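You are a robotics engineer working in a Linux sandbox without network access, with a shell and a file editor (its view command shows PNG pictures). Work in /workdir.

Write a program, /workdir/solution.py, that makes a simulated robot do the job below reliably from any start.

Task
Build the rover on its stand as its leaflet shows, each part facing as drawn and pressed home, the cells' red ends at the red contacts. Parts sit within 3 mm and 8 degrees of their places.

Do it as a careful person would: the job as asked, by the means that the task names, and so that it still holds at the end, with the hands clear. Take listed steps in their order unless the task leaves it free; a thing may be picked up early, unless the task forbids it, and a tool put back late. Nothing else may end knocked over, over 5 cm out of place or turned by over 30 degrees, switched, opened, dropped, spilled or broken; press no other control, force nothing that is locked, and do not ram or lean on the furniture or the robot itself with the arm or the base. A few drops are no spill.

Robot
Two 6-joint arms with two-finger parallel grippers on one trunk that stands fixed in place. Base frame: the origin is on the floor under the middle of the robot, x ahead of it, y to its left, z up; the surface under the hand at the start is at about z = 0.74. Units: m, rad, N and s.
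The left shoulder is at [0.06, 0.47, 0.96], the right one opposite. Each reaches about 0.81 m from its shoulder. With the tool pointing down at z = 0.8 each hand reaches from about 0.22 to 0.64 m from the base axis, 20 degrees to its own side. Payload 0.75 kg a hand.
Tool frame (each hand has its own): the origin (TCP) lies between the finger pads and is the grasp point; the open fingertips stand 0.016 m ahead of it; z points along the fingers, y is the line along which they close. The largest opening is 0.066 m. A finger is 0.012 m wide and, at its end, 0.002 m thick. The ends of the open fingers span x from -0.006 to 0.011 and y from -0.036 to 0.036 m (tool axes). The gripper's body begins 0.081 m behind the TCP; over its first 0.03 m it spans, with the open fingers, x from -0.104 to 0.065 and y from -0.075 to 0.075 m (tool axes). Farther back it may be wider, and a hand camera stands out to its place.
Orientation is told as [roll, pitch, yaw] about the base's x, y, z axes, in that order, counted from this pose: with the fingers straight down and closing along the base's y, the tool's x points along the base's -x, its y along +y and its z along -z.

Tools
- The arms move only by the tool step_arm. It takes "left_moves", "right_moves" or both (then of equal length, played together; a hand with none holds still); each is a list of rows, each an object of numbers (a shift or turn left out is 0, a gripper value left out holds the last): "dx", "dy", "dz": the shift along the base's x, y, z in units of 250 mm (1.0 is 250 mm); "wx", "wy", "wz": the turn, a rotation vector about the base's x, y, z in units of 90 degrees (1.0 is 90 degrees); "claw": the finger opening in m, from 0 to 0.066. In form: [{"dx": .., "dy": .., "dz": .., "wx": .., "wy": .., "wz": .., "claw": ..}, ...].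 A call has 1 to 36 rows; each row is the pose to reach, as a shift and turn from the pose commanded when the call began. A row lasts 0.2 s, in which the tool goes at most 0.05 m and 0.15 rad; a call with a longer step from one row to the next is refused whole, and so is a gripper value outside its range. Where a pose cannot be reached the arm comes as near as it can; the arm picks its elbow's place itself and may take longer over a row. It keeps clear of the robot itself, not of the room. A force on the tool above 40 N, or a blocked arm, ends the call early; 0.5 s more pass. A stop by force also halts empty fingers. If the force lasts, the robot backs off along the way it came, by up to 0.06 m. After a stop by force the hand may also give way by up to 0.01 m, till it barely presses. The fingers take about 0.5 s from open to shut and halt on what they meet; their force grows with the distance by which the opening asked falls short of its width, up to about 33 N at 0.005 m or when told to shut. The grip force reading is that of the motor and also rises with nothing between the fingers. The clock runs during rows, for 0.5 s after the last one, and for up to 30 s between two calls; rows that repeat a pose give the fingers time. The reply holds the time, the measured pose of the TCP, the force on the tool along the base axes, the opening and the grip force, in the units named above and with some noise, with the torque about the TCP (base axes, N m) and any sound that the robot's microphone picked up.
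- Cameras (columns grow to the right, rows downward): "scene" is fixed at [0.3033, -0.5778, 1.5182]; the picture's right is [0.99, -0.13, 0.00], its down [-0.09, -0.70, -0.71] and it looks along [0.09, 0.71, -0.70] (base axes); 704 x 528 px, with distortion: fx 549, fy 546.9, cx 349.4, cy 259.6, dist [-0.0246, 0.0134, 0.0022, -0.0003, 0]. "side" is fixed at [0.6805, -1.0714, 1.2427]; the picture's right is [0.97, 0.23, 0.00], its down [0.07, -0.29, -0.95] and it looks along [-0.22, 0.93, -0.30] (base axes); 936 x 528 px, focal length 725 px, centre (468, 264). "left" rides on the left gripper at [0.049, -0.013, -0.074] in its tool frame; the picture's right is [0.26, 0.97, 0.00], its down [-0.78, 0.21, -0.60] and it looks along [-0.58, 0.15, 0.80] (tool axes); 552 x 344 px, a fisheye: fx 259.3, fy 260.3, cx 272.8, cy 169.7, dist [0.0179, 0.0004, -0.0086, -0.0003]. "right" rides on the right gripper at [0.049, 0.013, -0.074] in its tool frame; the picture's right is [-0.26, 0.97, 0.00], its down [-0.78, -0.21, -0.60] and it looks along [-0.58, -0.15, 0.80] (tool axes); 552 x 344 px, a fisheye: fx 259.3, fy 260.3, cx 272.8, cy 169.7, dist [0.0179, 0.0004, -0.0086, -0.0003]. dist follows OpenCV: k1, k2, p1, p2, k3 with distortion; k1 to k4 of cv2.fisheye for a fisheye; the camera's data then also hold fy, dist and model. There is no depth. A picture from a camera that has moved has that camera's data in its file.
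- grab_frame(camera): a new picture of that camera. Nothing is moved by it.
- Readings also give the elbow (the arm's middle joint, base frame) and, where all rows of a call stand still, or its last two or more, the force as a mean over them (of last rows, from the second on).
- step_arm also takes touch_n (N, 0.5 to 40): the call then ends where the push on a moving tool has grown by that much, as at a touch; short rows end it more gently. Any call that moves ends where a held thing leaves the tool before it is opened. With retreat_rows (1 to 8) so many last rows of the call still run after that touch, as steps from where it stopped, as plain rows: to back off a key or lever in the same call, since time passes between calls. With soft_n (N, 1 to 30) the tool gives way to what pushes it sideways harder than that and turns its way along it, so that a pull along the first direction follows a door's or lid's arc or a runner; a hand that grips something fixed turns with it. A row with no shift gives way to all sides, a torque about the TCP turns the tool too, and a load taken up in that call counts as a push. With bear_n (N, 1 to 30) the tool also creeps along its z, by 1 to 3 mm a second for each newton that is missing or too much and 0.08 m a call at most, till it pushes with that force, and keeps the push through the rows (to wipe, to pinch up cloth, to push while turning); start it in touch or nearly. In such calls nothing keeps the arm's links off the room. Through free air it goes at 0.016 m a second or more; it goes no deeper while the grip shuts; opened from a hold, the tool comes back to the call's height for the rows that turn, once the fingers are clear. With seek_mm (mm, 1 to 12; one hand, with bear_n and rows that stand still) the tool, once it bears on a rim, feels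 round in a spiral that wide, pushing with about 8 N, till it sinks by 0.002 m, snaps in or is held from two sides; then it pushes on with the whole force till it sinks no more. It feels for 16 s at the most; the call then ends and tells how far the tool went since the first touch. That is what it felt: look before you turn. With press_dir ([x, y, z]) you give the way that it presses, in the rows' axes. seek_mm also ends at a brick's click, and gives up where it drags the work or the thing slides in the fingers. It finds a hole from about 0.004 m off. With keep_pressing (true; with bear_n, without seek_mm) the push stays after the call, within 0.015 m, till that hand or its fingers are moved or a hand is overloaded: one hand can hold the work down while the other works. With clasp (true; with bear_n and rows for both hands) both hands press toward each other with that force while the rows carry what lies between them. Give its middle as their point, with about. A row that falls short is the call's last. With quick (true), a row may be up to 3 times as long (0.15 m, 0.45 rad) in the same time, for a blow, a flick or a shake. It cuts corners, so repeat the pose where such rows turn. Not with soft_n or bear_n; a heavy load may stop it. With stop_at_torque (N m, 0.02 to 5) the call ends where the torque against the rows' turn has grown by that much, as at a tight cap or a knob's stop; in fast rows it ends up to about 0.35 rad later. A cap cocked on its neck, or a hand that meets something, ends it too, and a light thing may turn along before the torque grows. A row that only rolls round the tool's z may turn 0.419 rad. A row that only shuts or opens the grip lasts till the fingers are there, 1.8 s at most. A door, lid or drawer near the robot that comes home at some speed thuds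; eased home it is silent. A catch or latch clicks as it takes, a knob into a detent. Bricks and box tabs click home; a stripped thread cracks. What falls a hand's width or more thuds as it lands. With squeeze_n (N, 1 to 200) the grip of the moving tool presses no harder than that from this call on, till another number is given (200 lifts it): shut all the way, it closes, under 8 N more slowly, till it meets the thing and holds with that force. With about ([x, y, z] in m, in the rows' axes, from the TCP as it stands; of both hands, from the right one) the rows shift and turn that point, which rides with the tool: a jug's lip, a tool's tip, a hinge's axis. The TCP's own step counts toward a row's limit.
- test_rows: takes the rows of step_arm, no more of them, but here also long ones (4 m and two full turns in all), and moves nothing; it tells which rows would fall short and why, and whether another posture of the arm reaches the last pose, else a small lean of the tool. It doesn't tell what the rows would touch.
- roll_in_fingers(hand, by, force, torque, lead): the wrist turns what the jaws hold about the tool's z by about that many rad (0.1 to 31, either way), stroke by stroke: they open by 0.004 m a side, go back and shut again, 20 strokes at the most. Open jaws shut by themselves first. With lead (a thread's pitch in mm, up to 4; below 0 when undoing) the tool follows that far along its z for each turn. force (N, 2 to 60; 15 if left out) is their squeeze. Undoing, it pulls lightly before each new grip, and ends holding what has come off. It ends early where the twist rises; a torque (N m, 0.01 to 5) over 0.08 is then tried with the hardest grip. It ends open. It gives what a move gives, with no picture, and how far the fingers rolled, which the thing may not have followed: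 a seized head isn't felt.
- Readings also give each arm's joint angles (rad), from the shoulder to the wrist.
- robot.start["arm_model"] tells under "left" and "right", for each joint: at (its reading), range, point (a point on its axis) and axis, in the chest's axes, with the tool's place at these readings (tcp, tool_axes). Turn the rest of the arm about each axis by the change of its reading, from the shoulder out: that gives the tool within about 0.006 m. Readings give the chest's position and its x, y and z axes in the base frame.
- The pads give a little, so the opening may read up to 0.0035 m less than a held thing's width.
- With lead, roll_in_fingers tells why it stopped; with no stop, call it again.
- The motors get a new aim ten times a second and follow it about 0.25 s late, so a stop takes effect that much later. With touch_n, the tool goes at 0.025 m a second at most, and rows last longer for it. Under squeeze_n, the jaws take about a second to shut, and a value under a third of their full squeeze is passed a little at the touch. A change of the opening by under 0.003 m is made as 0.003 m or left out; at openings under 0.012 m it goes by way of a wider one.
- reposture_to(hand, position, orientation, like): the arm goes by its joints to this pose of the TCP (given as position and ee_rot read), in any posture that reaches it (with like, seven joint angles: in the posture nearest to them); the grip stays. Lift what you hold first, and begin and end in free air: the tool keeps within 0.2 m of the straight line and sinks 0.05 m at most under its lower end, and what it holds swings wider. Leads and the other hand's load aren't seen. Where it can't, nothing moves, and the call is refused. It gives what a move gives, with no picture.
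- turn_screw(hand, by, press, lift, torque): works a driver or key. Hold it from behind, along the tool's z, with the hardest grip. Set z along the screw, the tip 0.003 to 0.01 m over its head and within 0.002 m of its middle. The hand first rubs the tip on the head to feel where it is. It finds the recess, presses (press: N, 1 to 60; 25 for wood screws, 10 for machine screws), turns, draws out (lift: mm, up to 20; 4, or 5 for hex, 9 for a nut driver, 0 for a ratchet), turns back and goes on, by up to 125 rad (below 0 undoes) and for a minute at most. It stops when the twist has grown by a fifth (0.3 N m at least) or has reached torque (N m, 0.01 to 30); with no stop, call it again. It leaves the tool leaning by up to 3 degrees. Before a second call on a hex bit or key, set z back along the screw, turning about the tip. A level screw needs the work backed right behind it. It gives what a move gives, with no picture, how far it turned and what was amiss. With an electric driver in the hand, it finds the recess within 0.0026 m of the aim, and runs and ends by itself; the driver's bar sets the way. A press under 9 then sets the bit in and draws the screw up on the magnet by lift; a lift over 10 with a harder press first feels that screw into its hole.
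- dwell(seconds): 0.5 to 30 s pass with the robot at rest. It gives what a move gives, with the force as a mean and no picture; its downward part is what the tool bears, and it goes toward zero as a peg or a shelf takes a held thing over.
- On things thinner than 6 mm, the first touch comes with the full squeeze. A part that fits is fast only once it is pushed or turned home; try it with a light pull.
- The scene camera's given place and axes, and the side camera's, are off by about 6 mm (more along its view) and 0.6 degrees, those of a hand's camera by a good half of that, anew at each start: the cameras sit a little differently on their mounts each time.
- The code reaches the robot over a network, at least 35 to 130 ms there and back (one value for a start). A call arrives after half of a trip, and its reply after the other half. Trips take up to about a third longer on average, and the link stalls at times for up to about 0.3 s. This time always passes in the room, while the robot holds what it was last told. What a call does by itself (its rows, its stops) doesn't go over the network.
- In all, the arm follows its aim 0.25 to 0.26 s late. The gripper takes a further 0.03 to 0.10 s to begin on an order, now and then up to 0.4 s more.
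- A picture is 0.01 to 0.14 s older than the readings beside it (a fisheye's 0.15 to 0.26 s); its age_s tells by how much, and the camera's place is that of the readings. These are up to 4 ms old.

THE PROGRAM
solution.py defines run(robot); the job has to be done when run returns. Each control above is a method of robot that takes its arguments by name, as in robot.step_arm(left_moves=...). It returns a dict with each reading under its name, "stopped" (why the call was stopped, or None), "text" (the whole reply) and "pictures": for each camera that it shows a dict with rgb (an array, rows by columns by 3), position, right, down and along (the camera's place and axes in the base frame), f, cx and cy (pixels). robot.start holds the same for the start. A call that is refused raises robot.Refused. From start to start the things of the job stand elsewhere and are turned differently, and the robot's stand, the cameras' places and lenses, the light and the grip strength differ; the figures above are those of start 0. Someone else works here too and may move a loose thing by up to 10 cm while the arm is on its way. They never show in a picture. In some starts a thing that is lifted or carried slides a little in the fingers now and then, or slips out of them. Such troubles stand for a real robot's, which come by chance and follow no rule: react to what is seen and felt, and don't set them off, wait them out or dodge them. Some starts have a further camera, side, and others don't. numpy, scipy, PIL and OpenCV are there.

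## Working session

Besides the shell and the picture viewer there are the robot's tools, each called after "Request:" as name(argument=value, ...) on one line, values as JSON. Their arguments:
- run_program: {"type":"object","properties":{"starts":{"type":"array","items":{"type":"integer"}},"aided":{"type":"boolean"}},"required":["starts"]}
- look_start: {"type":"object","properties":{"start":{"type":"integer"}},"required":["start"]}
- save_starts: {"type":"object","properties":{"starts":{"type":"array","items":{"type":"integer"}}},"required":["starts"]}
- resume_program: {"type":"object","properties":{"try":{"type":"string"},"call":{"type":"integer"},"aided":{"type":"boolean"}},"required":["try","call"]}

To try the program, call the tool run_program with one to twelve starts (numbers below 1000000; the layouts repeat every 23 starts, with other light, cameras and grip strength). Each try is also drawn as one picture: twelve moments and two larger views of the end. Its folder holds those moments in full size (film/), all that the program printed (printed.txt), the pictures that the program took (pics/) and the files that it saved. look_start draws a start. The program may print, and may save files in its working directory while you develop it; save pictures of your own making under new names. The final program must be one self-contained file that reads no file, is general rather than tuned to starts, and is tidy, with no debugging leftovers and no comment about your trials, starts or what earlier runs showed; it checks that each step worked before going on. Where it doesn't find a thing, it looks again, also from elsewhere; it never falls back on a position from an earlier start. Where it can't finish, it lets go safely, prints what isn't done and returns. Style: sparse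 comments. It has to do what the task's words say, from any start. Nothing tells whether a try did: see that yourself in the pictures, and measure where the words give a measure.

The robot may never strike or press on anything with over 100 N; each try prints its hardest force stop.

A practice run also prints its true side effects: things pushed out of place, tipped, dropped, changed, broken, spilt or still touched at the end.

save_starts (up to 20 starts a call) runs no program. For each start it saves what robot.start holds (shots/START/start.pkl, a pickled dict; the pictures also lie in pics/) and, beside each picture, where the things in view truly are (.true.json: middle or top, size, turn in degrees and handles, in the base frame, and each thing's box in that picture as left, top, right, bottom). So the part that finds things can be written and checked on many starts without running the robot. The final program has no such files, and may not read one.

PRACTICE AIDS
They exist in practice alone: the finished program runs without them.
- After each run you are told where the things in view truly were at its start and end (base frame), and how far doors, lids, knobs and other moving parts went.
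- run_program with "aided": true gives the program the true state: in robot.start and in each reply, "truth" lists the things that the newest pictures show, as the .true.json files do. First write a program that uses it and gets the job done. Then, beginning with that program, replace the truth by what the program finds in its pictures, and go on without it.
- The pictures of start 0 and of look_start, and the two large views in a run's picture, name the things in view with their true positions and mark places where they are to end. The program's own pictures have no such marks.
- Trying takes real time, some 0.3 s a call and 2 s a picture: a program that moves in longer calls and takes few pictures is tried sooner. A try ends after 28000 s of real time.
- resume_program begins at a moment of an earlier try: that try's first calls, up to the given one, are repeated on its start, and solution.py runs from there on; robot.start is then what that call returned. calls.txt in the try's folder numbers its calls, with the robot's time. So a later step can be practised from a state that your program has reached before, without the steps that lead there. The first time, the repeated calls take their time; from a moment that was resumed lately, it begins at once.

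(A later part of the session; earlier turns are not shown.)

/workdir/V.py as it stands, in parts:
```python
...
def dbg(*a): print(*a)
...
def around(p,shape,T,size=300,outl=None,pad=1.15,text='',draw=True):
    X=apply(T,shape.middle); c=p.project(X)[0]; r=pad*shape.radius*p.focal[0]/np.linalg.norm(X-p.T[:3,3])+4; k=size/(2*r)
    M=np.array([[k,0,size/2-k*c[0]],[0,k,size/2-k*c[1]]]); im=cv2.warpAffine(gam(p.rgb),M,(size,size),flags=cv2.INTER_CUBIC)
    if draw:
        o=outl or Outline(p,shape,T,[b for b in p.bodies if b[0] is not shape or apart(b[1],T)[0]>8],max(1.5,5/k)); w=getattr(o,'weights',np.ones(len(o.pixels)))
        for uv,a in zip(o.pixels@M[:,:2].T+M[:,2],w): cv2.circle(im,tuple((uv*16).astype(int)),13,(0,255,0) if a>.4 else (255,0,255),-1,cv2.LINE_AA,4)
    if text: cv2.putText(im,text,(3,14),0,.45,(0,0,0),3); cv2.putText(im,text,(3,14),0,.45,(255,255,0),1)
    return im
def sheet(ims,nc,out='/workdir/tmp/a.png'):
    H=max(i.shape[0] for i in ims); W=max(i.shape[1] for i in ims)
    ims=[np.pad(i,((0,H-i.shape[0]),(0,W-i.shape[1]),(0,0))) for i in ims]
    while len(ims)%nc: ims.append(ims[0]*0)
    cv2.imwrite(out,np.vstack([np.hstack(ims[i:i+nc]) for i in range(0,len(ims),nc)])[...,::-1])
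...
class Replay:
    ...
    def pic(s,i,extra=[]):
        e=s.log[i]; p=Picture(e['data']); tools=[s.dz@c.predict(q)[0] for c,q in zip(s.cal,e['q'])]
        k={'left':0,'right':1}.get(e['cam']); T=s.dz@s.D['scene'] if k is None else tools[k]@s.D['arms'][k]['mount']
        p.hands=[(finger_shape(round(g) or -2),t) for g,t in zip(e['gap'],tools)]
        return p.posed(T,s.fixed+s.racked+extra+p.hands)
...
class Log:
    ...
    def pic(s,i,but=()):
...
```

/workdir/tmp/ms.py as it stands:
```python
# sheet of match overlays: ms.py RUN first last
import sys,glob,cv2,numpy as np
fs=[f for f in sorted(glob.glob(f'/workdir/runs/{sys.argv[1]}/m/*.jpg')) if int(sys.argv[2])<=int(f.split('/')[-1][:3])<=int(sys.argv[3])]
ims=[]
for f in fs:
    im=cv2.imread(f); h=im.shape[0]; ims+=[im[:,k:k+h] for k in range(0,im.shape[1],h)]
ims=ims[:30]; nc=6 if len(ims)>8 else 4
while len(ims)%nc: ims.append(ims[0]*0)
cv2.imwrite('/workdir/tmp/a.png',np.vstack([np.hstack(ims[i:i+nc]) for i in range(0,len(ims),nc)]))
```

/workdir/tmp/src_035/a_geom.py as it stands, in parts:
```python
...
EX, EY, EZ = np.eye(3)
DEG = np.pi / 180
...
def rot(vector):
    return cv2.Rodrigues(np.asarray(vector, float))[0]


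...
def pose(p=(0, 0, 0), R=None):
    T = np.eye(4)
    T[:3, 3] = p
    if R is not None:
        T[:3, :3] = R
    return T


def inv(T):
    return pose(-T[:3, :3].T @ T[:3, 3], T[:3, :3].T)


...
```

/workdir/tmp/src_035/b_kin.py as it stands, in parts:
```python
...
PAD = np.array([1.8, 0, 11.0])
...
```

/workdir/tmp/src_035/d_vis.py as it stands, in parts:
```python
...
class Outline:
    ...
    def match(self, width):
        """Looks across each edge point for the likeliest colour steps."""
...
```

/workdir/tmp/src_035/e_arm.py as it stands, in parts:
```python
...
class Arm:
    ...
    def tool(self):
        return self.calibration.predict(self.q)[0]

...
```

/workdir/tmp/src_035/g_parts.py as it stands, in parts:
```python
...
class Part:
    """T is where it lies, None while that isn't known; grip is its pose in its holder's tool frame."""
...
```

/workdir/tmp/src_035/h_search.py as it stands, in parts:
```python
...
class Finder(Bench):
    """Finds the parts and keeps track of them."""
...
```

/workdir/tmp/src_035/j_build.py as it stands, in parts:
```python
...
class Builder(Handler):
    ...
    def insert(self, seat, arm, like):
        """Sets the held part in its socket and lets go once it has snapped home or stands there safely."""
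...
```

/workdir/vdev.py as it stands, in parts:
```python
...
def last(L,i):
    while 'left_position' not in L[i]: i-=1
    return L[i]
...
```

```bash
cd /workdir; OMP_NUM_THREADS=1 python tmp/ms.py 035_start205 135 143; cat V.py
```

```text
import pickle,json,time,sys,glob,os,re
for _f in sorted(glob.glob('/workdir/src/*.py')): exec(compile(open(_f).read(),_f,'exec'))
def dbg(*a): print(*a)
def dbg_match(*a): pass
dbg_step=dbg_sight=dbg_jolt=dbg_facing=dbg_match
np.set_printoptions(precision=2,suppress=True,linewidth=170)
def start(s): return pickle.load(open(f'/workdir/shots/{s}/start.pkl','rb'))
def gam(rgb,g=.65): return (255*(rgb/255.)**g).astype(np.uint8)
def overlay(p,outlines,sc=3,box=None,g=.65):
    im=cv2.resize(gam(p.rgb,g),None,fx=sc,fy=sc,interpolation=cv2.INTER_CUBIC)
    for o in outlines:
        w=getattr(o,'weights',np.ones(len(o.pixels)))
        for (u,v),a in zip(o.pixels,w): cv2.circle(im,(int(((u+.5)*sc-.5)*16),int(((v+.5)*sc-.5)*16)),13,(0,255,0) if a>.4 else (255,0,255),-1,cv2.LINE_AA,4)
    if box is not None: im=im[max(0,int(box[1]*sc)):int(box[3]*sc),max(0,int(box[0]*sc)):int(box[2]*sc)]
    return im
def around(p,shape,T,size=300,outl=None,pad=1.15,text='',draw=True):
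    X=apply(T,shape.middle); c=p.project(X)[0]; r=pad*shape.radius*p.focal[0]/np.linalg.norm(X-p.T[:3,3])+4; k=size/(2*r)
    M=np.array([[k,0,size/2-k*c[0]],[0,k,size/2-k*c[1]]]); im=cv2.warpAffine(gam(p.rgb),M,(size,size),flags=cv2.INTER_CUBIC)
    if draw:
        o=outl or Outline(p,shape,T,[b for b in p.bodies if b[0] is not shape or apart(b[1],T)[0]>8],max(1.5,5/k)); w=getattr(o,'weights',np.ones(len(o.pixels)))
        for uv,a in zip(o.pixels@M[:,:2].T+M[:,2],w): cv2.circle(im,tuple((uv*16).astype(int)),13,(0,255,0) if a>.4 else (255,0,255),-1,cv2.LINE_AA,4)
    if text: cv2.putText(im,text,(3,14),0,.45,(0,0,0),3); cv2.putText(im,text,(3,14),0,.45,(255,255,0),1)
    return im
def sheet(ims,nc,out='/workdir/tmp/a.png'):
    H=max(i.shape[0] for i in ims); W=max(i.shape[1] for i in ims)
    ims=[np.pad(i,((0,H-i.shape[0]),(0,W-i.shape[1]),(0,0))) for i in ims]
    while len(ims)%nc: ims.append(ims[0]*0)
    cv2.imwrite(out,np.vstack([np.hstack(ims[i:i+nc]) for i in range(0,len(ims),nc)])[...,::-1])
def truth0(s):
    T={}
    for f in glob.glob(f'/workdir/shots/{s%23}/pics/000_*.true.json'):
        for t in json.load(open(f))['things']: T[(t['name'],tuple(t['centre']))]=t
    return list(T.values())
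def centre(s):
    w=min([t['centre'] for t in truth0(s) if t['name']=='rover wheel'],key=lambda c:c[1])
    return np.array([w[0]*1000-93,w[1]*1000-172,740])
def ang(step): return np.array(step)*[1,1,1,57.3,57.3,57.3]
class Replay:
    def __init__(s,run):
        D=s.D=pickle.load(open(f'/workdir/runs/{run}/log.pkl','rb')); s.dz=pose((0,0,-2.4*run.startswith('010'))); s.log=D['log']; s.n=int(run.split('start')[1]); s.c=centre(s.n); s.cal=[]
        for k,a in enumerate(D['arms']):
            c=Calibration(Chain(2*k-1,a['shoulder'],a['heading'])); S=a['sightings']; c.add(*S[0]); c.sightings=list(S[:-1]); c.add(*S[-1]); c.add(*c.sightings.pop()); s.cal.append(c)
        T=D['easel']; s.fixed=STATION+[(LEAFLET,T),(LEAFLET_FOOT,T@inv(LEAFLET_LEAN))]
        s.racked=[(CELL,pose((-115.7+40*k,159.8,4))) for k in range(2)]+[(WHEEL,pose((92.2,171+46*k,31))) for k in range(4)]
    def pic(s,i,extra=[]):
        e=s.log[i]; p=Picture(e['data']); tools=[s.dz@c.predict(q)[0] for c,q in zip(s.cal,e['q'])]
        k={'left':0,'right':1}.get(e['cam']); T=s.dz@s.D['scene'] if k is None else tools[k]@s.D['arms'][k]['mount']
        p.hands=[(finger_shape(round(g) or -2),t) for g,t in zip(e['gap'],tools)]
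        return p.posed(T,s.fixed+s.racked+extra+p.hands)
CELL,WHEEL=Shape(cell()),Shape(wheel())
NAMES={'rover computer':'computer','rover heat sink':'heat sink','motor board':'motor board','rover fuse':'fuse','rover lamp':'lamp','laser scanner':'scanner','camera mast':'mast','range sensor':'range sensor','rover bumper':'bumper','rover wheel':'wheel','rover cell':'cell'}
def groups(R):
    G={}
    for i,e in enumerate(R.log):
        if isinstance(e['tag'],tuple) and e['tag'][0] in NAMES: G.setdefault((NAMES[e['tag'][0]],tuple(e['tag'][1])),[]).append(i)
    return G
class FakeRobot:
    def __init__(s,n): s.start=start(n)
def offline(run, cls=None):
    """A bench with a replay's calibration and parts found from its pictures."""
    R=Replay(run); R.racked=[]
    b=(cls or Finder)(FakeRobot(R.n),[Part(x.name) for x in SEATS]); b.easel=R.fixed[3:]; b.margin=20
    for a,c,d in zip(b.arms,R.cal,R.D['arms']):
        a.chain=c.chain; a.calibration=c; a.mount=d['mount']
        T=a.motors.forward(a.home); b.link.reply[a.name+'_position']=T[:3,3]/1000; b.link.reply[a.name+'_ee_rot']=Rotation.from_matrix(T[:3,:3]@TOOL_DOWN).as_euler('xyz')
    f=f'/workdir/tmp/found_{run}.pkl'
    if not os.path.exists(f):
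        C=Chart([R.pic(i) for i in range(17)])
        for p in b.lost(): b.identify(p,C)
        pickle.dump([p.T for p in b.parts],open(f,'wb'))
    for p,T in zip(b.parts,pickle.load(open(f,'rb'))):
        p.T=T.copy()
        if p.name not in RACKED: p.T[2,3]-=min(p.kind.lowest(p.T),0) if p.kind.lowest(p.T)<0 else p.kind.lowest(p.T)*(p.kind.lowest(p.T)<3)
    return b
class Log:
    def __init__(s,run):
        D=s.D=pickle.load(open(f'/workdir/runs/{run}/log.pkl','rb')); s.n=int(run.split('start')[1]); s.c=centre(s.n); s.calls,s.pics,s.matches=D['calls'],D['pics'],D['matches']
    def pic(s,i,but=()):
        e=s.pics[i]; p=Picture(dict(e['data'],rgb=cv2.imdecode(e['jpg'],1))); k={'left':0,'right':1}.get(e['cam'])
        p.hands=[(finger_shape(round(g) or -2),t) for g,t in zip(e['gap'],e['tool'])]
        bodies=[(CHASSIS,e.get('rover',pose()))]+STATION[1:]+list(zip((LEAFLET,LEAFLET_FOOT),e['easel']))+p.hands
        for n,T,h,grip,seated in e['parts']:
            if n in but and not seated: continue
            if h: bodies.append((KINDS[n].shape,e['tool'][h=='right']@grip))
            elif T is not None: bodies.append((KINDS[n].shape,T))
        return p.posed(e['scene'] if k is None else e['tool'][k]@e['mount'][k],bodies)
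def motors(side): return Chain(side,(60,-470*side,960))
def reply_pose(r,h): return pose(np.array(r[h+'_position'])*1000,Rotation.from_euler('xyz',r[h+'_ee_rot']).as_matrix()@TOOL_DOWN)
ROW=np.array([250,250,250,np.pi/2,np.pi/2,np.pi/2])
def row_step(w): return np.array([w.get(a,0) for a in ('dx','dy','dz','wx','wy','wz')])*ROW
def bench_from(run, i, cls=None):
    """The bench as it was believed to be at picture i of a run."""
    L=Log(run); e=L.pics[i]
    b=(cls or Builder)(FakeRobot(L.n%23),[Part(x.name) for x in SEATS]); b.margin=20; b.easel=list(zip((LEAFLET,LEAFLET_FOOT),e['easel'])); b.rover=e['rover']; b.scene_camera=e['scene']
    for k,(a,d) in enumerate(zip(b.arms,L.D['arms'])):
        a.chain=Chain(2*k-1,d['shoulder'],d['heading']); c=a.calibration=Calibration(a.chain); S=d['sightings']; c.add(*S[0]); c.sightings=list(S[:-1]); c.add(*S[-1]); c.add(*c.sightings.pop()); a.mount=d['mount']
        T=a.motors.forward(e['q'][k]); b.link.reply[a.name+'_position']=T[:3,3]/1000; b.link.reply[a.name+'_ee_rot']=Rotation.from_matrix(T[:3,:3]@TOOL_DOWN).as_euler('xyz'); b.link.reply[a.name+'_finger_gap']=e['gap'][k]/1000
        a.aim=a.q-a.sag(a.q)
    a=b.arms[0]; R=rot(-a.chain.heading*EZ); origin=pose(a.motors.shoulder-R@a.chain.shoulder,R)
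    b.walls.append((Shape([box("blind", (PEDESTAL[0] - 300, 0), (300, 620), (600, PEDESTAL[1]))], 100), inv(origin)))
    for p,s,(n,T,h,grip,seated) in zip(b.parts,SEATS,e['parts']):
        p.T,p.grip,p.seat=T,grip,s if seated else None
        if h: p.holder=b.arms[h=='right']; p.holder.load=p; p.width=p.holder.gap+1; p.likeness=1
    return L,b
def survey_pictures(run):
    """The bench at the first identification and the pictures taken until then, posed by the final calibration."""
    n=int(re.search(r'p(\d+) identify',open(f'/workdir/runs/{run}/dbg.txt').read()).group(1)); L,b=bench_from(run,n); P=[]
    for i,e in enumerate(L.pics[:n+1]):
        p=Picture(dict(e['data'],rgb=cv2.imdecode(e['jpg'],1))); k={'left':0,'right':1}.get(e['cam']); tools=[a.calibration.predict(q)[0] for a,q in zip(b.arms,e['q'])]
        p.hands=[x for g,t in zip(e['gap'],tools) for x in ((finger_shape(round(g) or -2),t),(PALM,t))]
        P.append(p.posed(b.scene_camera if k is None else tools[k]@b.arms[k].mount,b.bodies()+p.hands))
    return L,b,P
def true_middles(L,name): return np.array([t['centre'] for t in truth0(L.n) if NAMES.get(t['name'])==name])*1000-L.c
```

View /workdir/tmp/a.png

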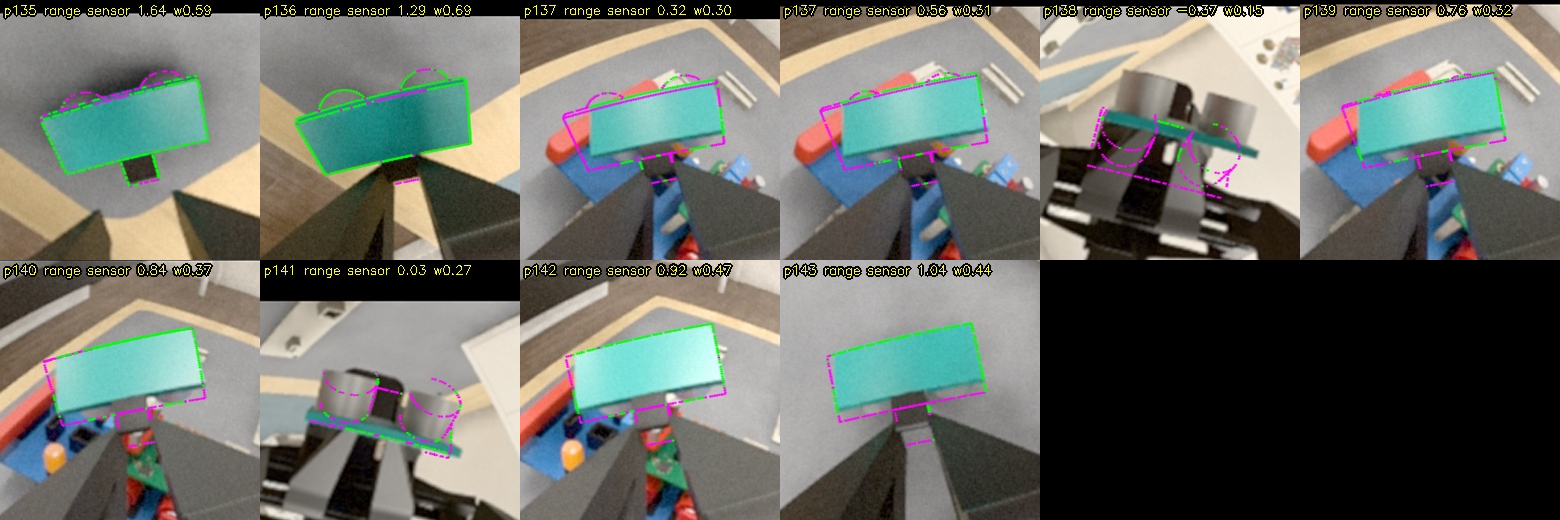

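```bash
cd /workdir/tmp; cat > pv.py <<'E'
import sys; sys.path.insert(0,'/workdir')
from V import *
ims=[]
for run in sorted(os.path.basename(r) for pat in sys.argv[1:] for r in glob.glob('/workdir/runs/'+pat+'*')):
    lines=open(f'/workdir/runs/{run}/dbg.txt').read().splitlines(); last={}; cases=[]
    for l in lines:
        m=re.match(r'\s*\d+ c\d+ p(\d+) grip ([a-z ]+) (-?[\d.]+) gap ([\d.]+) \[(.*)\]',l)
        if m:
            i,name,s,gap,d=int(m[1]),m[2],float(m[3]),float(m[4]),np.array(m[5].split(),float)
            if gap>0.6 and (s<0.7*last.get(name,0) or abs(d[4])>12): cases.append((i,name,s,last.get(name,0),d))
            last[name]=s
    if not cases: continue
    L=Log(run)
    for i,name,s,before,d in cases:
        e=L.pics[i]; k={'left':0,'right':1}[e['cam']]; tool=e['tool'][k]; p=L.pic(i,but=[name]); part=Part(name)
        ms=[m for m in L.matches if m['pic']==i and m['name']==name]; T=ms[0]['prior']; out=[]
        for a in (-75,-50,-25,25,50,75):
            A=tool@pose(PAD,rot(EY*a*DEG))@pose(-PAD)@inv(tool)@T
            F,sc=Finder.match(part,A,[p],(3,0.5,3),(3,10,3),tool[:3,:3]); out.append((sc,a,F))
        sc,a,F=max(out,key=lambda o:o[0])
        print(run,i,name,'before %.2f'%before,[round(float(m['score']),2) for m in ms],'turn %.0f'%d[4],'| pivots',[round(float(o[0]),2) for o in out],flush=True)
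        if sc>s+0.1: ims+= [around(p,part.shape,F,220,text='%s p%d %.2f>%.2f'%(run[-3:],i,s,sc))]
if ims: sheet(ims[:35],7)
E
time OMP_NUM_THREADS=1 python pv.py 035 034 029
```

```text
029_start138 114 motor board before 1.57 [1.02] turn 0 | pivots [0.52, 0.62, 0.95, 0.67, 0.61, 0.05]
029_start138 152 range sensor before 0.94 [0.45, 0.35] turn -1 | pivots [0.03, 0.06, 0.3, 0.16, -0.07, -0.15]
029_start138 165 mast before 1.06 [0.72] turn -2 | pivots [-0.15, 0.22, 0.57, 0.64, 0.24, 0.22]
029_start138 166 mast before 0.72 [0.44] turn 1 | pivots [-0.17, -0.02, 0.12, 0.11, -0.04, -0.12]
029_start140 151 mast before 0.73 [0.5] turn 1 | pivots [-0.05, 0.09, -0.0, 0.21, 0.11, 0.31]
029_start140 162 motor board before 1.57 [0.78] turn 1 | pivots [0.28, 0.47, 0.63, 0.66, 0.27, -0.1]
029_start140 211 mast before 0.90 [0.52, 0.55] turn 1 | pivots [-0.2, 0.09, 0.4, 0.33, 0.07, -0.03]
029_start143 137 range sensor before 0.00 [0.44, 0.58] turn -16 | pivots [0.22, 0.29, 0.65, 0.01, -0.23, -0.45]
029_start143 141 range sensor before 0.95 [0.57, 0.43] turn 0 | pivots [0.24, 0.19, 0.44, 0.2, -0.13, -0.41]
029_start143 154 mast before 1.39 [0.83, 0.81] turn -3 | pivots [-0.14, 0.18, 0.77, 0.58, 0.32, 0.24]
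029_start143 155 mast before 0.83 [0.36, 0.3] turn -3 | pivots [-0.23, -0.11, 0.2, -0.05, -0.11, -0.14]
029_start146 143 mast before 1.07 [0.68] turn -2 | pivots [0.21, 0.45, 0.68, 0.46, 0.25, 0.21]
029_start146 178 mast before 1.06 [0.49, 0.5] turn 2 | pivots [-0.22, -0.03, 0.33, 0.17, -0.11, -0.09]
029_start146 200 wheel before 1.80 [1.25] turn 0 | pivots [-0.09, 0.48, 1.13, 1.15, 0.55, 0.04]
029_start148 57 fuse before 1.91 [1.3] turn 0 | pivots [0.97, 1.12, 1.21, 0.97, 0.82, 0.79]
029_start148 78 lamp before 0.54 [-0.63, -0.11] turn 0 | pivots [-0.62, -0.56, -0.58, -0.62, -0.57, -0.43]
029_start148 132 motor board before 1.62 [0.96] turn 0 | pivots [0.48, 0.63, 0.87, 0.8, 0.64, -0.05]
029_start148 168 range sensor before 0.00 [1.64] turn -14 | pivots [0.44, 0.87, 1.57, 1.46, 1.07, 0.09]
029_start148 171 range sensor before 1.56 [0.98] turn 1 | pivots [0.14, 0.37, 0.85, 0.66, 0.26, 0.04]
029_start148 183 mast before 0.88 [0.61] turn 2 | pivots [0.05, 0.08, 0.2, 0.14, 0.18, 0.07]
029_start148 186 mast before 0.92 [0.4, 0.36] turn 1 | pivots [-0.2, 0.02, 0.16, 0.11, -0.17, -0.04]
029_start148 231 wheel before 2.05 [0.96] turn 0 | pivots [-0.13, 0.09, 0.9, 0.87, 0.44, -0.15]
029_start148 265 wheel before 2.03 [1.15, 1.11] turn 1 | pivots [0.06, 0.74, 0.94, 1.06, 0.58, 0.39]
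029_start148 297 wheel before 1.88 [1.17] turn 0 | pivots [0.12, 0.23, 1.12, 1.02, 0.35, 0.13]
029_start148 363 wheel before 2.00 [1.07] turn 0 | pivots [-0.05, 0.75, 0.61, 0.76, 0.21, 0.11]
029_start151 27 bumper before 1.16 [0.31] turn -1 | pivots [-0.38, -0.2, 0.04, -0.07, -0.23, -0.56]
029_start151 40 mast before 0.52 [0.32] turn 0 | pivots [-0.12, -0.18, -0.04, -0.02, -0.08, 0.15]
029_start151 167 range sensor before 1.21 [0.36, 0.37] turn -1 | pivots [-0.01, 0.04, 0.1, -0.01, -0.29, -0.49]
029_start151 184 mast before 0.99 [0.67] turn -4 | pivots [-0.19, 0.05, 0.36, 0.25, 0.17, 0.04]
029_start151 185 mast before 0.67 [0.27, 0.25] turn 4 | pivots [-0.26, -0.08, 0.11, 0.02, -0.03, -0.17]
029_start152 32 cell before 1.30 [0.9] turn 1 | pivots [0.28, 0.53, 0.89, 0.91, 0.26, 0.07]
029_start152 126 scanner before 1.18 [0.79] turn 0 | pivots [0.25, 0.42, 0.53, 0.62, -0.03, 0.1]
029_start152 176 mast before 0.88 [0.3, 0.39] turn 0 | pivots [-0.18, -0.1, 0.22, 0.06, 0.02, -0.2]
029_start157 48 bumper before 1.04 [0.62] turn -5 | pivots [-0.31, 0.01, 0.37, 0.35, 0.13, 0.05]
029_start157 91 mast before 0.78 [0.4, 0.4] turn 4 | pivots [-0.09, -0.01, -0.1, 0.05, 0.12, -0.05]
029_start157 246 wheel before 1.84 [1.09] turn 0 | pivots [-0.32, 0.34, 0.97, 1.09, 0.68, -0.23]
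034_start167 146 range sensor before 0.77 [0.46, 0.4] turn 1 | pivots [-0.19, -0.13, 0.27, 0.15, 0.0, 0.15]
034_start167 162 mast before 0.67 [0.86] turn -13 | pivots [-0.06, 0.17, 0.55, 0.6, 0.38, 0.36]
034_start168 100 computer before 2.01 [1.3, 1.22] turn -0 | pivots [0.7, 0.86, 1.0, 0.93, 0.32, 0.54]
034_start168 142 scanner before 1.18 [0.65, 0.58] turn -0 | pivots [0.17, 0.3, 0.47, 0.35, -0.14, 0.09]
034_start168 177 range sensor before 0.89 [0.35, 0.24] turn 1 | pivots [-0.06, -0.08, 0.1, 0.11, -0.15, -0.19]
034_start172 58 fuse before 1.63 [0.72] turn 0 | pivots [0.62, 0.54, 0.62, 0.52, 0.33, 0.3]
034_start172 147 range sensor before 1.50 [1.02] turn -2 | pivots [0.47, 0.55, 0.97, 0.7, 0.1, 0.23]
034_start172 148 range sensor before 1.02 [0.63] turn 1 | pivots [0.22, 0.19, 0.39, 0.47, -0.06, -0.28]
034_start172 162 mast before 1.02 [0.37, 0.37] turn 2 | pivots [-0.22, -0.07, 0.28, 0.02, -0.06, -0.09]
034_start176 45 fuse before 1.70 [0.57] turn -2 | pivots [0.44, 0.46, 0.53, 0.37, 0.28, 0.26]
034_start176 110 motor board before 1.76 [1.02] turn 0 | pivots [0.0, 0.14, 0.54, 0.58, 0.46, 0.14]
034_start176 121 scanner before 0.83 [0.58] turn -0 | pivots [0.58, 0.56, 0.71, 0.61, 0.18, 0.19]
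034_start176 154 range sensor before 1.48 [0.43, 0.38] turn -2 | pivots [0.15, 0.16, 0.23, 0.12, -0.23, -0.31]
034_start176 155 range sensor before 0.43 [0.12, 0.3] turn 53 | pivots [-0.11, -0.1, -0.06, 0.29, 0.31, 0.24]
034_start176 156 range sensor before 0.30 [-0.05, -0.05] turn 1 | pivots [-0.07, 0.07, 0.09, -0.01, -0.18, -0.34]
034_start176 157 range sensor before -0.05 [-0.09, 0.26] turn -52 | pivots [0.13, 0.38, 0.28, -0.27, -0.38, -0.58]
034_start176 183 mast before 1.01 [0.55, 0.56] turn 3 | pivots [-0.17, -0.06, 0.22, 0.21, -0.07, -0.1]
034_start177 105 motor board before 1.61 [0.74] turn 1 | pivots [0.24, 0.38, 0.7, 0.67, 0.25, -0.15]
034_start177 144 range sensor before 1.67 [1.02] turn -1 | pivots [0.42, 0.42, 0.91, 0.87, 0.19, 0.29]
034_start177 145 range sensor before 1.02 [0.63] turn 1 | pivots [0.27, 0.18, 0.39, 0.3, -0.01, -0.22]
034_start177 159 mast before 0.79 [0.4, 0.29] turn -0 | pivots [-0.23, -0.08, 0.13, -0.08, -0.08, -0.15]
034_start178 52 fuse before 1.89 [0.57] turn 2 | pivots [0.4, 0.41, 0.46, 0.41, 0.36, 0.31]
034_start178 157 range sensor before 1.12 [0.34, 0.31] turn 1 | pivots [0.04, 0.04, 0.13, 0.14, -0.28, -0.54]
034_start178 161 range sensor before 1.01 [0.63] turn -0 | pivots [0.41, 0.42, 0.26, 0.3, 0.02, -0.33]
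034_start178 175 mast before 1.15 [0.56] turn -6 | pivots [-0.02, -0.07, 0.31, 0.23, 0.18, -0.01]
034_start178 176 mast before 0.56 [0.29, 0.28] turn -2 | pivots [-0.26, -0.12, 0.08, 0.08, -0.22, -0.24]
034_start179 25 mast before 0.93 [0.56, 0.61] turn -6 | pivots [0.29, 0.34, 0.61, 0.38, 0.34, 0.25]
034_start179 171 mast before 1.26 [0.85] turn -2 | pivots [-0.08, 0.19, 0.58, 0.51, 0.35, 0.27]
034_start179 172 mast before 0.85 [0.49, 0.44] turn 2 | pivots [-0.23, -0.02, 0.2, 0.07, 0.03, -0.04]
034_start181 148 range sensor before 1.69 [0.69] turn -0 | pivots [-0.23, 0.02, 0.44, 0.35, -0.08, -0.17]
034_start181 182 wheel before 1.77 [1.17] turn -1 | pivots [-0.12, 0.43, 1.08, 0.92, 0.47, 0.05]
035_start185 34 bumper before 1.37 [0.7] turn -1 | pivots [-0.2, 0.05, 0.43, 0.33, 0.16, -0.08]
035_start185 50 cell before 1.49 [0.93] turn -0 | pivots [0.11, 0.52, 0.62, 0.79, 0.16, 0.03]
035_start185 180 motor board before 1.78 [0.91] turn 0 | pivots [0.29, 0.63, 0.71, 0.76, 0.44, 0.01]
035_start185 191 scanner before 1.18 [0.72] turn 0 | pivots [0.29, 0.43, 0.53, 0.44, -0.07, 0.0]
035_start185 238 range sensor before 1.38 [0.93] turn -0 | pivots [0.19, 0.35, 0.7, 0.74, 0.11, 0.17]
035_start185 239 range sensor before 0.93 [0.4, 0.35] turn -0 | pivots [-0.09, 0.02, 0.21, 0.06, -0.08, -0.19]
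035_start185 253 mast before 1.02 [0.68] turn -2 | pivots [-0.17, 0.1, 0.39, 0.34, 0.04, 0.0]
035_start187 94 fuse before 1.30 [1.36] turn 23 | pivots [0.81, 0.79, 1.19, 1.31, 1.26, 1.12]
035_start187 95 fuse before 1.36 [1.81] turn -22 | pivots [0.94, 1.75, 1.84, 1.54, 1.37, 1.07]
035_start187 201 range sensor before 1.38 [0.21, 0.13] turn 1 | pivots [-0.21, -0.13, 0.01, 0.07, -0.35, -0.66]
035_start187 219 mast before 1.00 [0.49, 0.56] turn -0 | pivots [-0.14, -0.01, 0.32, 0.17, -0.04, -0.09]
035_start187 258 wheel before 1.75 [1.1] turn -0 | pivots [-0.4, 0.49, 1.07, 1.02, 0.59, 0.02]
035_start188 123 scanner before 1.29 [0.66, 0.61] turn 0 | pivots [0.21, 0.33, 0.59, 0.55, -0.11, 0.03]
035_start188 147 range sensor before 1.65 [0.92] turn -1 | pivots [0.34, 0.48, 0.71, 0.65, 0.02, 0.26]
035_start188 148 range sensor before 0.92 [0.51, 0.48] turn 0 | pivots [0.25, 0.19, 0.41, 0.29, -0.1, -0.29]
035_start188 161 mast before 1.01 [0.63] turn -1 | pivots [-0.11, 0.04, 0.52, 0.38, 0.16, -0.0]
035_start188 162 mast before 0.63 [0.37, 0.41] turn 2 | pivots [-0.21, -0.09, 0.09, -0.01, -0.06, -0.15]
035_start193 55 bumper before 1.07 [0.7] turn 0 | pivots [-0.45, -0.23, 0.12, 0.23, 0.09, -0.17]
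035_start193 143 motor board before 1.65 [0.59, 0.47] turn -0 | pivots [0.05, 0.22, 0.38, 0.39, 0.28, -0.21]
035_start193 267 range sensor before 0.91 [0.61] turn 0 | pivots [0.23, 0.1, 0.44, 0.28, -0.07, -0.21]
035_start193 277 mast before 0.73 [0.43] turn 4 | pivots [0.12, 0.05, 0.05, 0.09, 0.01, -0.05]
035_start193 280 mast before 0.88 [0.52] turn 1 | pivots [-0.29, -0.13, 0.08, -0.08, -0.13, -0.1]
035_start193 281 mast before 0.52 [0.27, 0.27] turn -0 | pivots [-0.3, -0.08, 0.11, -0.1, -0.12, -0.03]
035_start193 313 wheel before 1.71 [1.11] turn -1 | pivots [-0.32, 0.39, 1.0, 0.68, 0.46, -0.17]
035_start193 326 wheel before 1.70 [1.05] turn -0 | pivots [-0.14, 0.43, 0.91, 0.8, 0.35, -0.12]
035_start196 117 scanner before 1.03 [0.71] turn 0 | pivots [0.19, 0.27, 0.52, 0.51, -0.03, 0.13]
035_start196 140 bumper before 1.31 [0.81] turn -0 | pivots [-0.11, -0.0, 0.32, 0.44, 0.41, 0.33]
035_start196 173 range sensor before 0.87 [0.58] turn 0 | pivots [0.03, 0.3, 0.39, 0.3, 0.19, -0.33]
035_start196 187 mast before 0.95 [0.33, 0.26] turn -0 | pivots [-0.23, -0.12, 0.12, 0.07, -0.07, -0.09]
035_start196 209 wheel before 1.77 [1.08] turn 0 | pivots [-0.26, 0.27, 0.98, 1.04, 0.39, -0.22]
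035_start203 38 bumper before 1.23 [0.86] turn -4 | pivots [-0.01, -0.03, 0.38, 0.53, 0.24, -0.01]
035_start203 95 fuse before 1.58 [0.87, 0.82] turn -0 | pivots [0.67, 0.72, 0.78, 0.79, 0.22, 0.36]
035_start203 172 scanner before 1.03 [0.67] turn 0 | pivots [0.14, 0.22, 0.51, 0.57, 0.03, 0.11]
035_start203 201 range sensor before 0.95 [0.63] turn -1 | pivots [0.01, 0.38, 0.34, 0.43, 0.12, -0.22]
035_start203 215 mast before 0.83 [0.36, 0.42] turn -1 | pivots [-0.28, -0.04, 0.26, 0.16, -0.09, -0.12]
035_start205 137 range sensor before 1.29 [0.32, 0.56] turn -13 | pivots [1.27, 1.24, 0.68, 0.04, -0.35, -0.36]
035_start205 150 range sensor before 1.61 [1.0] turn -1 | pivots [0.38, 0.54, 0.89, 0.68, 0.28, 0.34]
035_start205 151 range sensor before 1.00 [0.47, 0.43] turn -3 | pivots [0.38, 0.1, 0.36, 0.23, -0.11, -0.33]
035_start205 165 mast before 0.65 [0.41] turn 2 | pivots [-0.2, -0.12, 0.19, 0.12, -0.08, -0.23]
035_start205 200 wheel before 1.59 [1.01] turn 0 | pivots [-0.26, 0.58, 0.92, 0.9, 0.73, -0.15]
035_start206 103 heat sink before 1.83 [1.27] turn -0 | pivots [0.91, 1.12, 1.31, 1.13, 1.03, 1.14]
035_start206 132 scanner before 1.27 [0.74, 0.61] turn 0 | pivots [0.32, 0.37, 0.51, 0.41, -0.05, 0.06]
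035_start206 159 range sensor before 1.01 [0.55, 0.49] turn 1 | pivots [0.26, 0.17, 0.36, 0.34, -0.09, -0.32]
035_start206 173 mast before 0.85 [0.3, 0.25] turn -2 | pivots [-0.26, -0.13, 0.1, -0.1, -0.07, -0.11]
035_start206 195 wheel before 1.82 [1.22] turn -0 | pivots [-0.27, 0.11, 1.17, 0.6, 0.46, -0.08]
real	1m42.617s
user	1m39.353s
sys	0m1.214s
```

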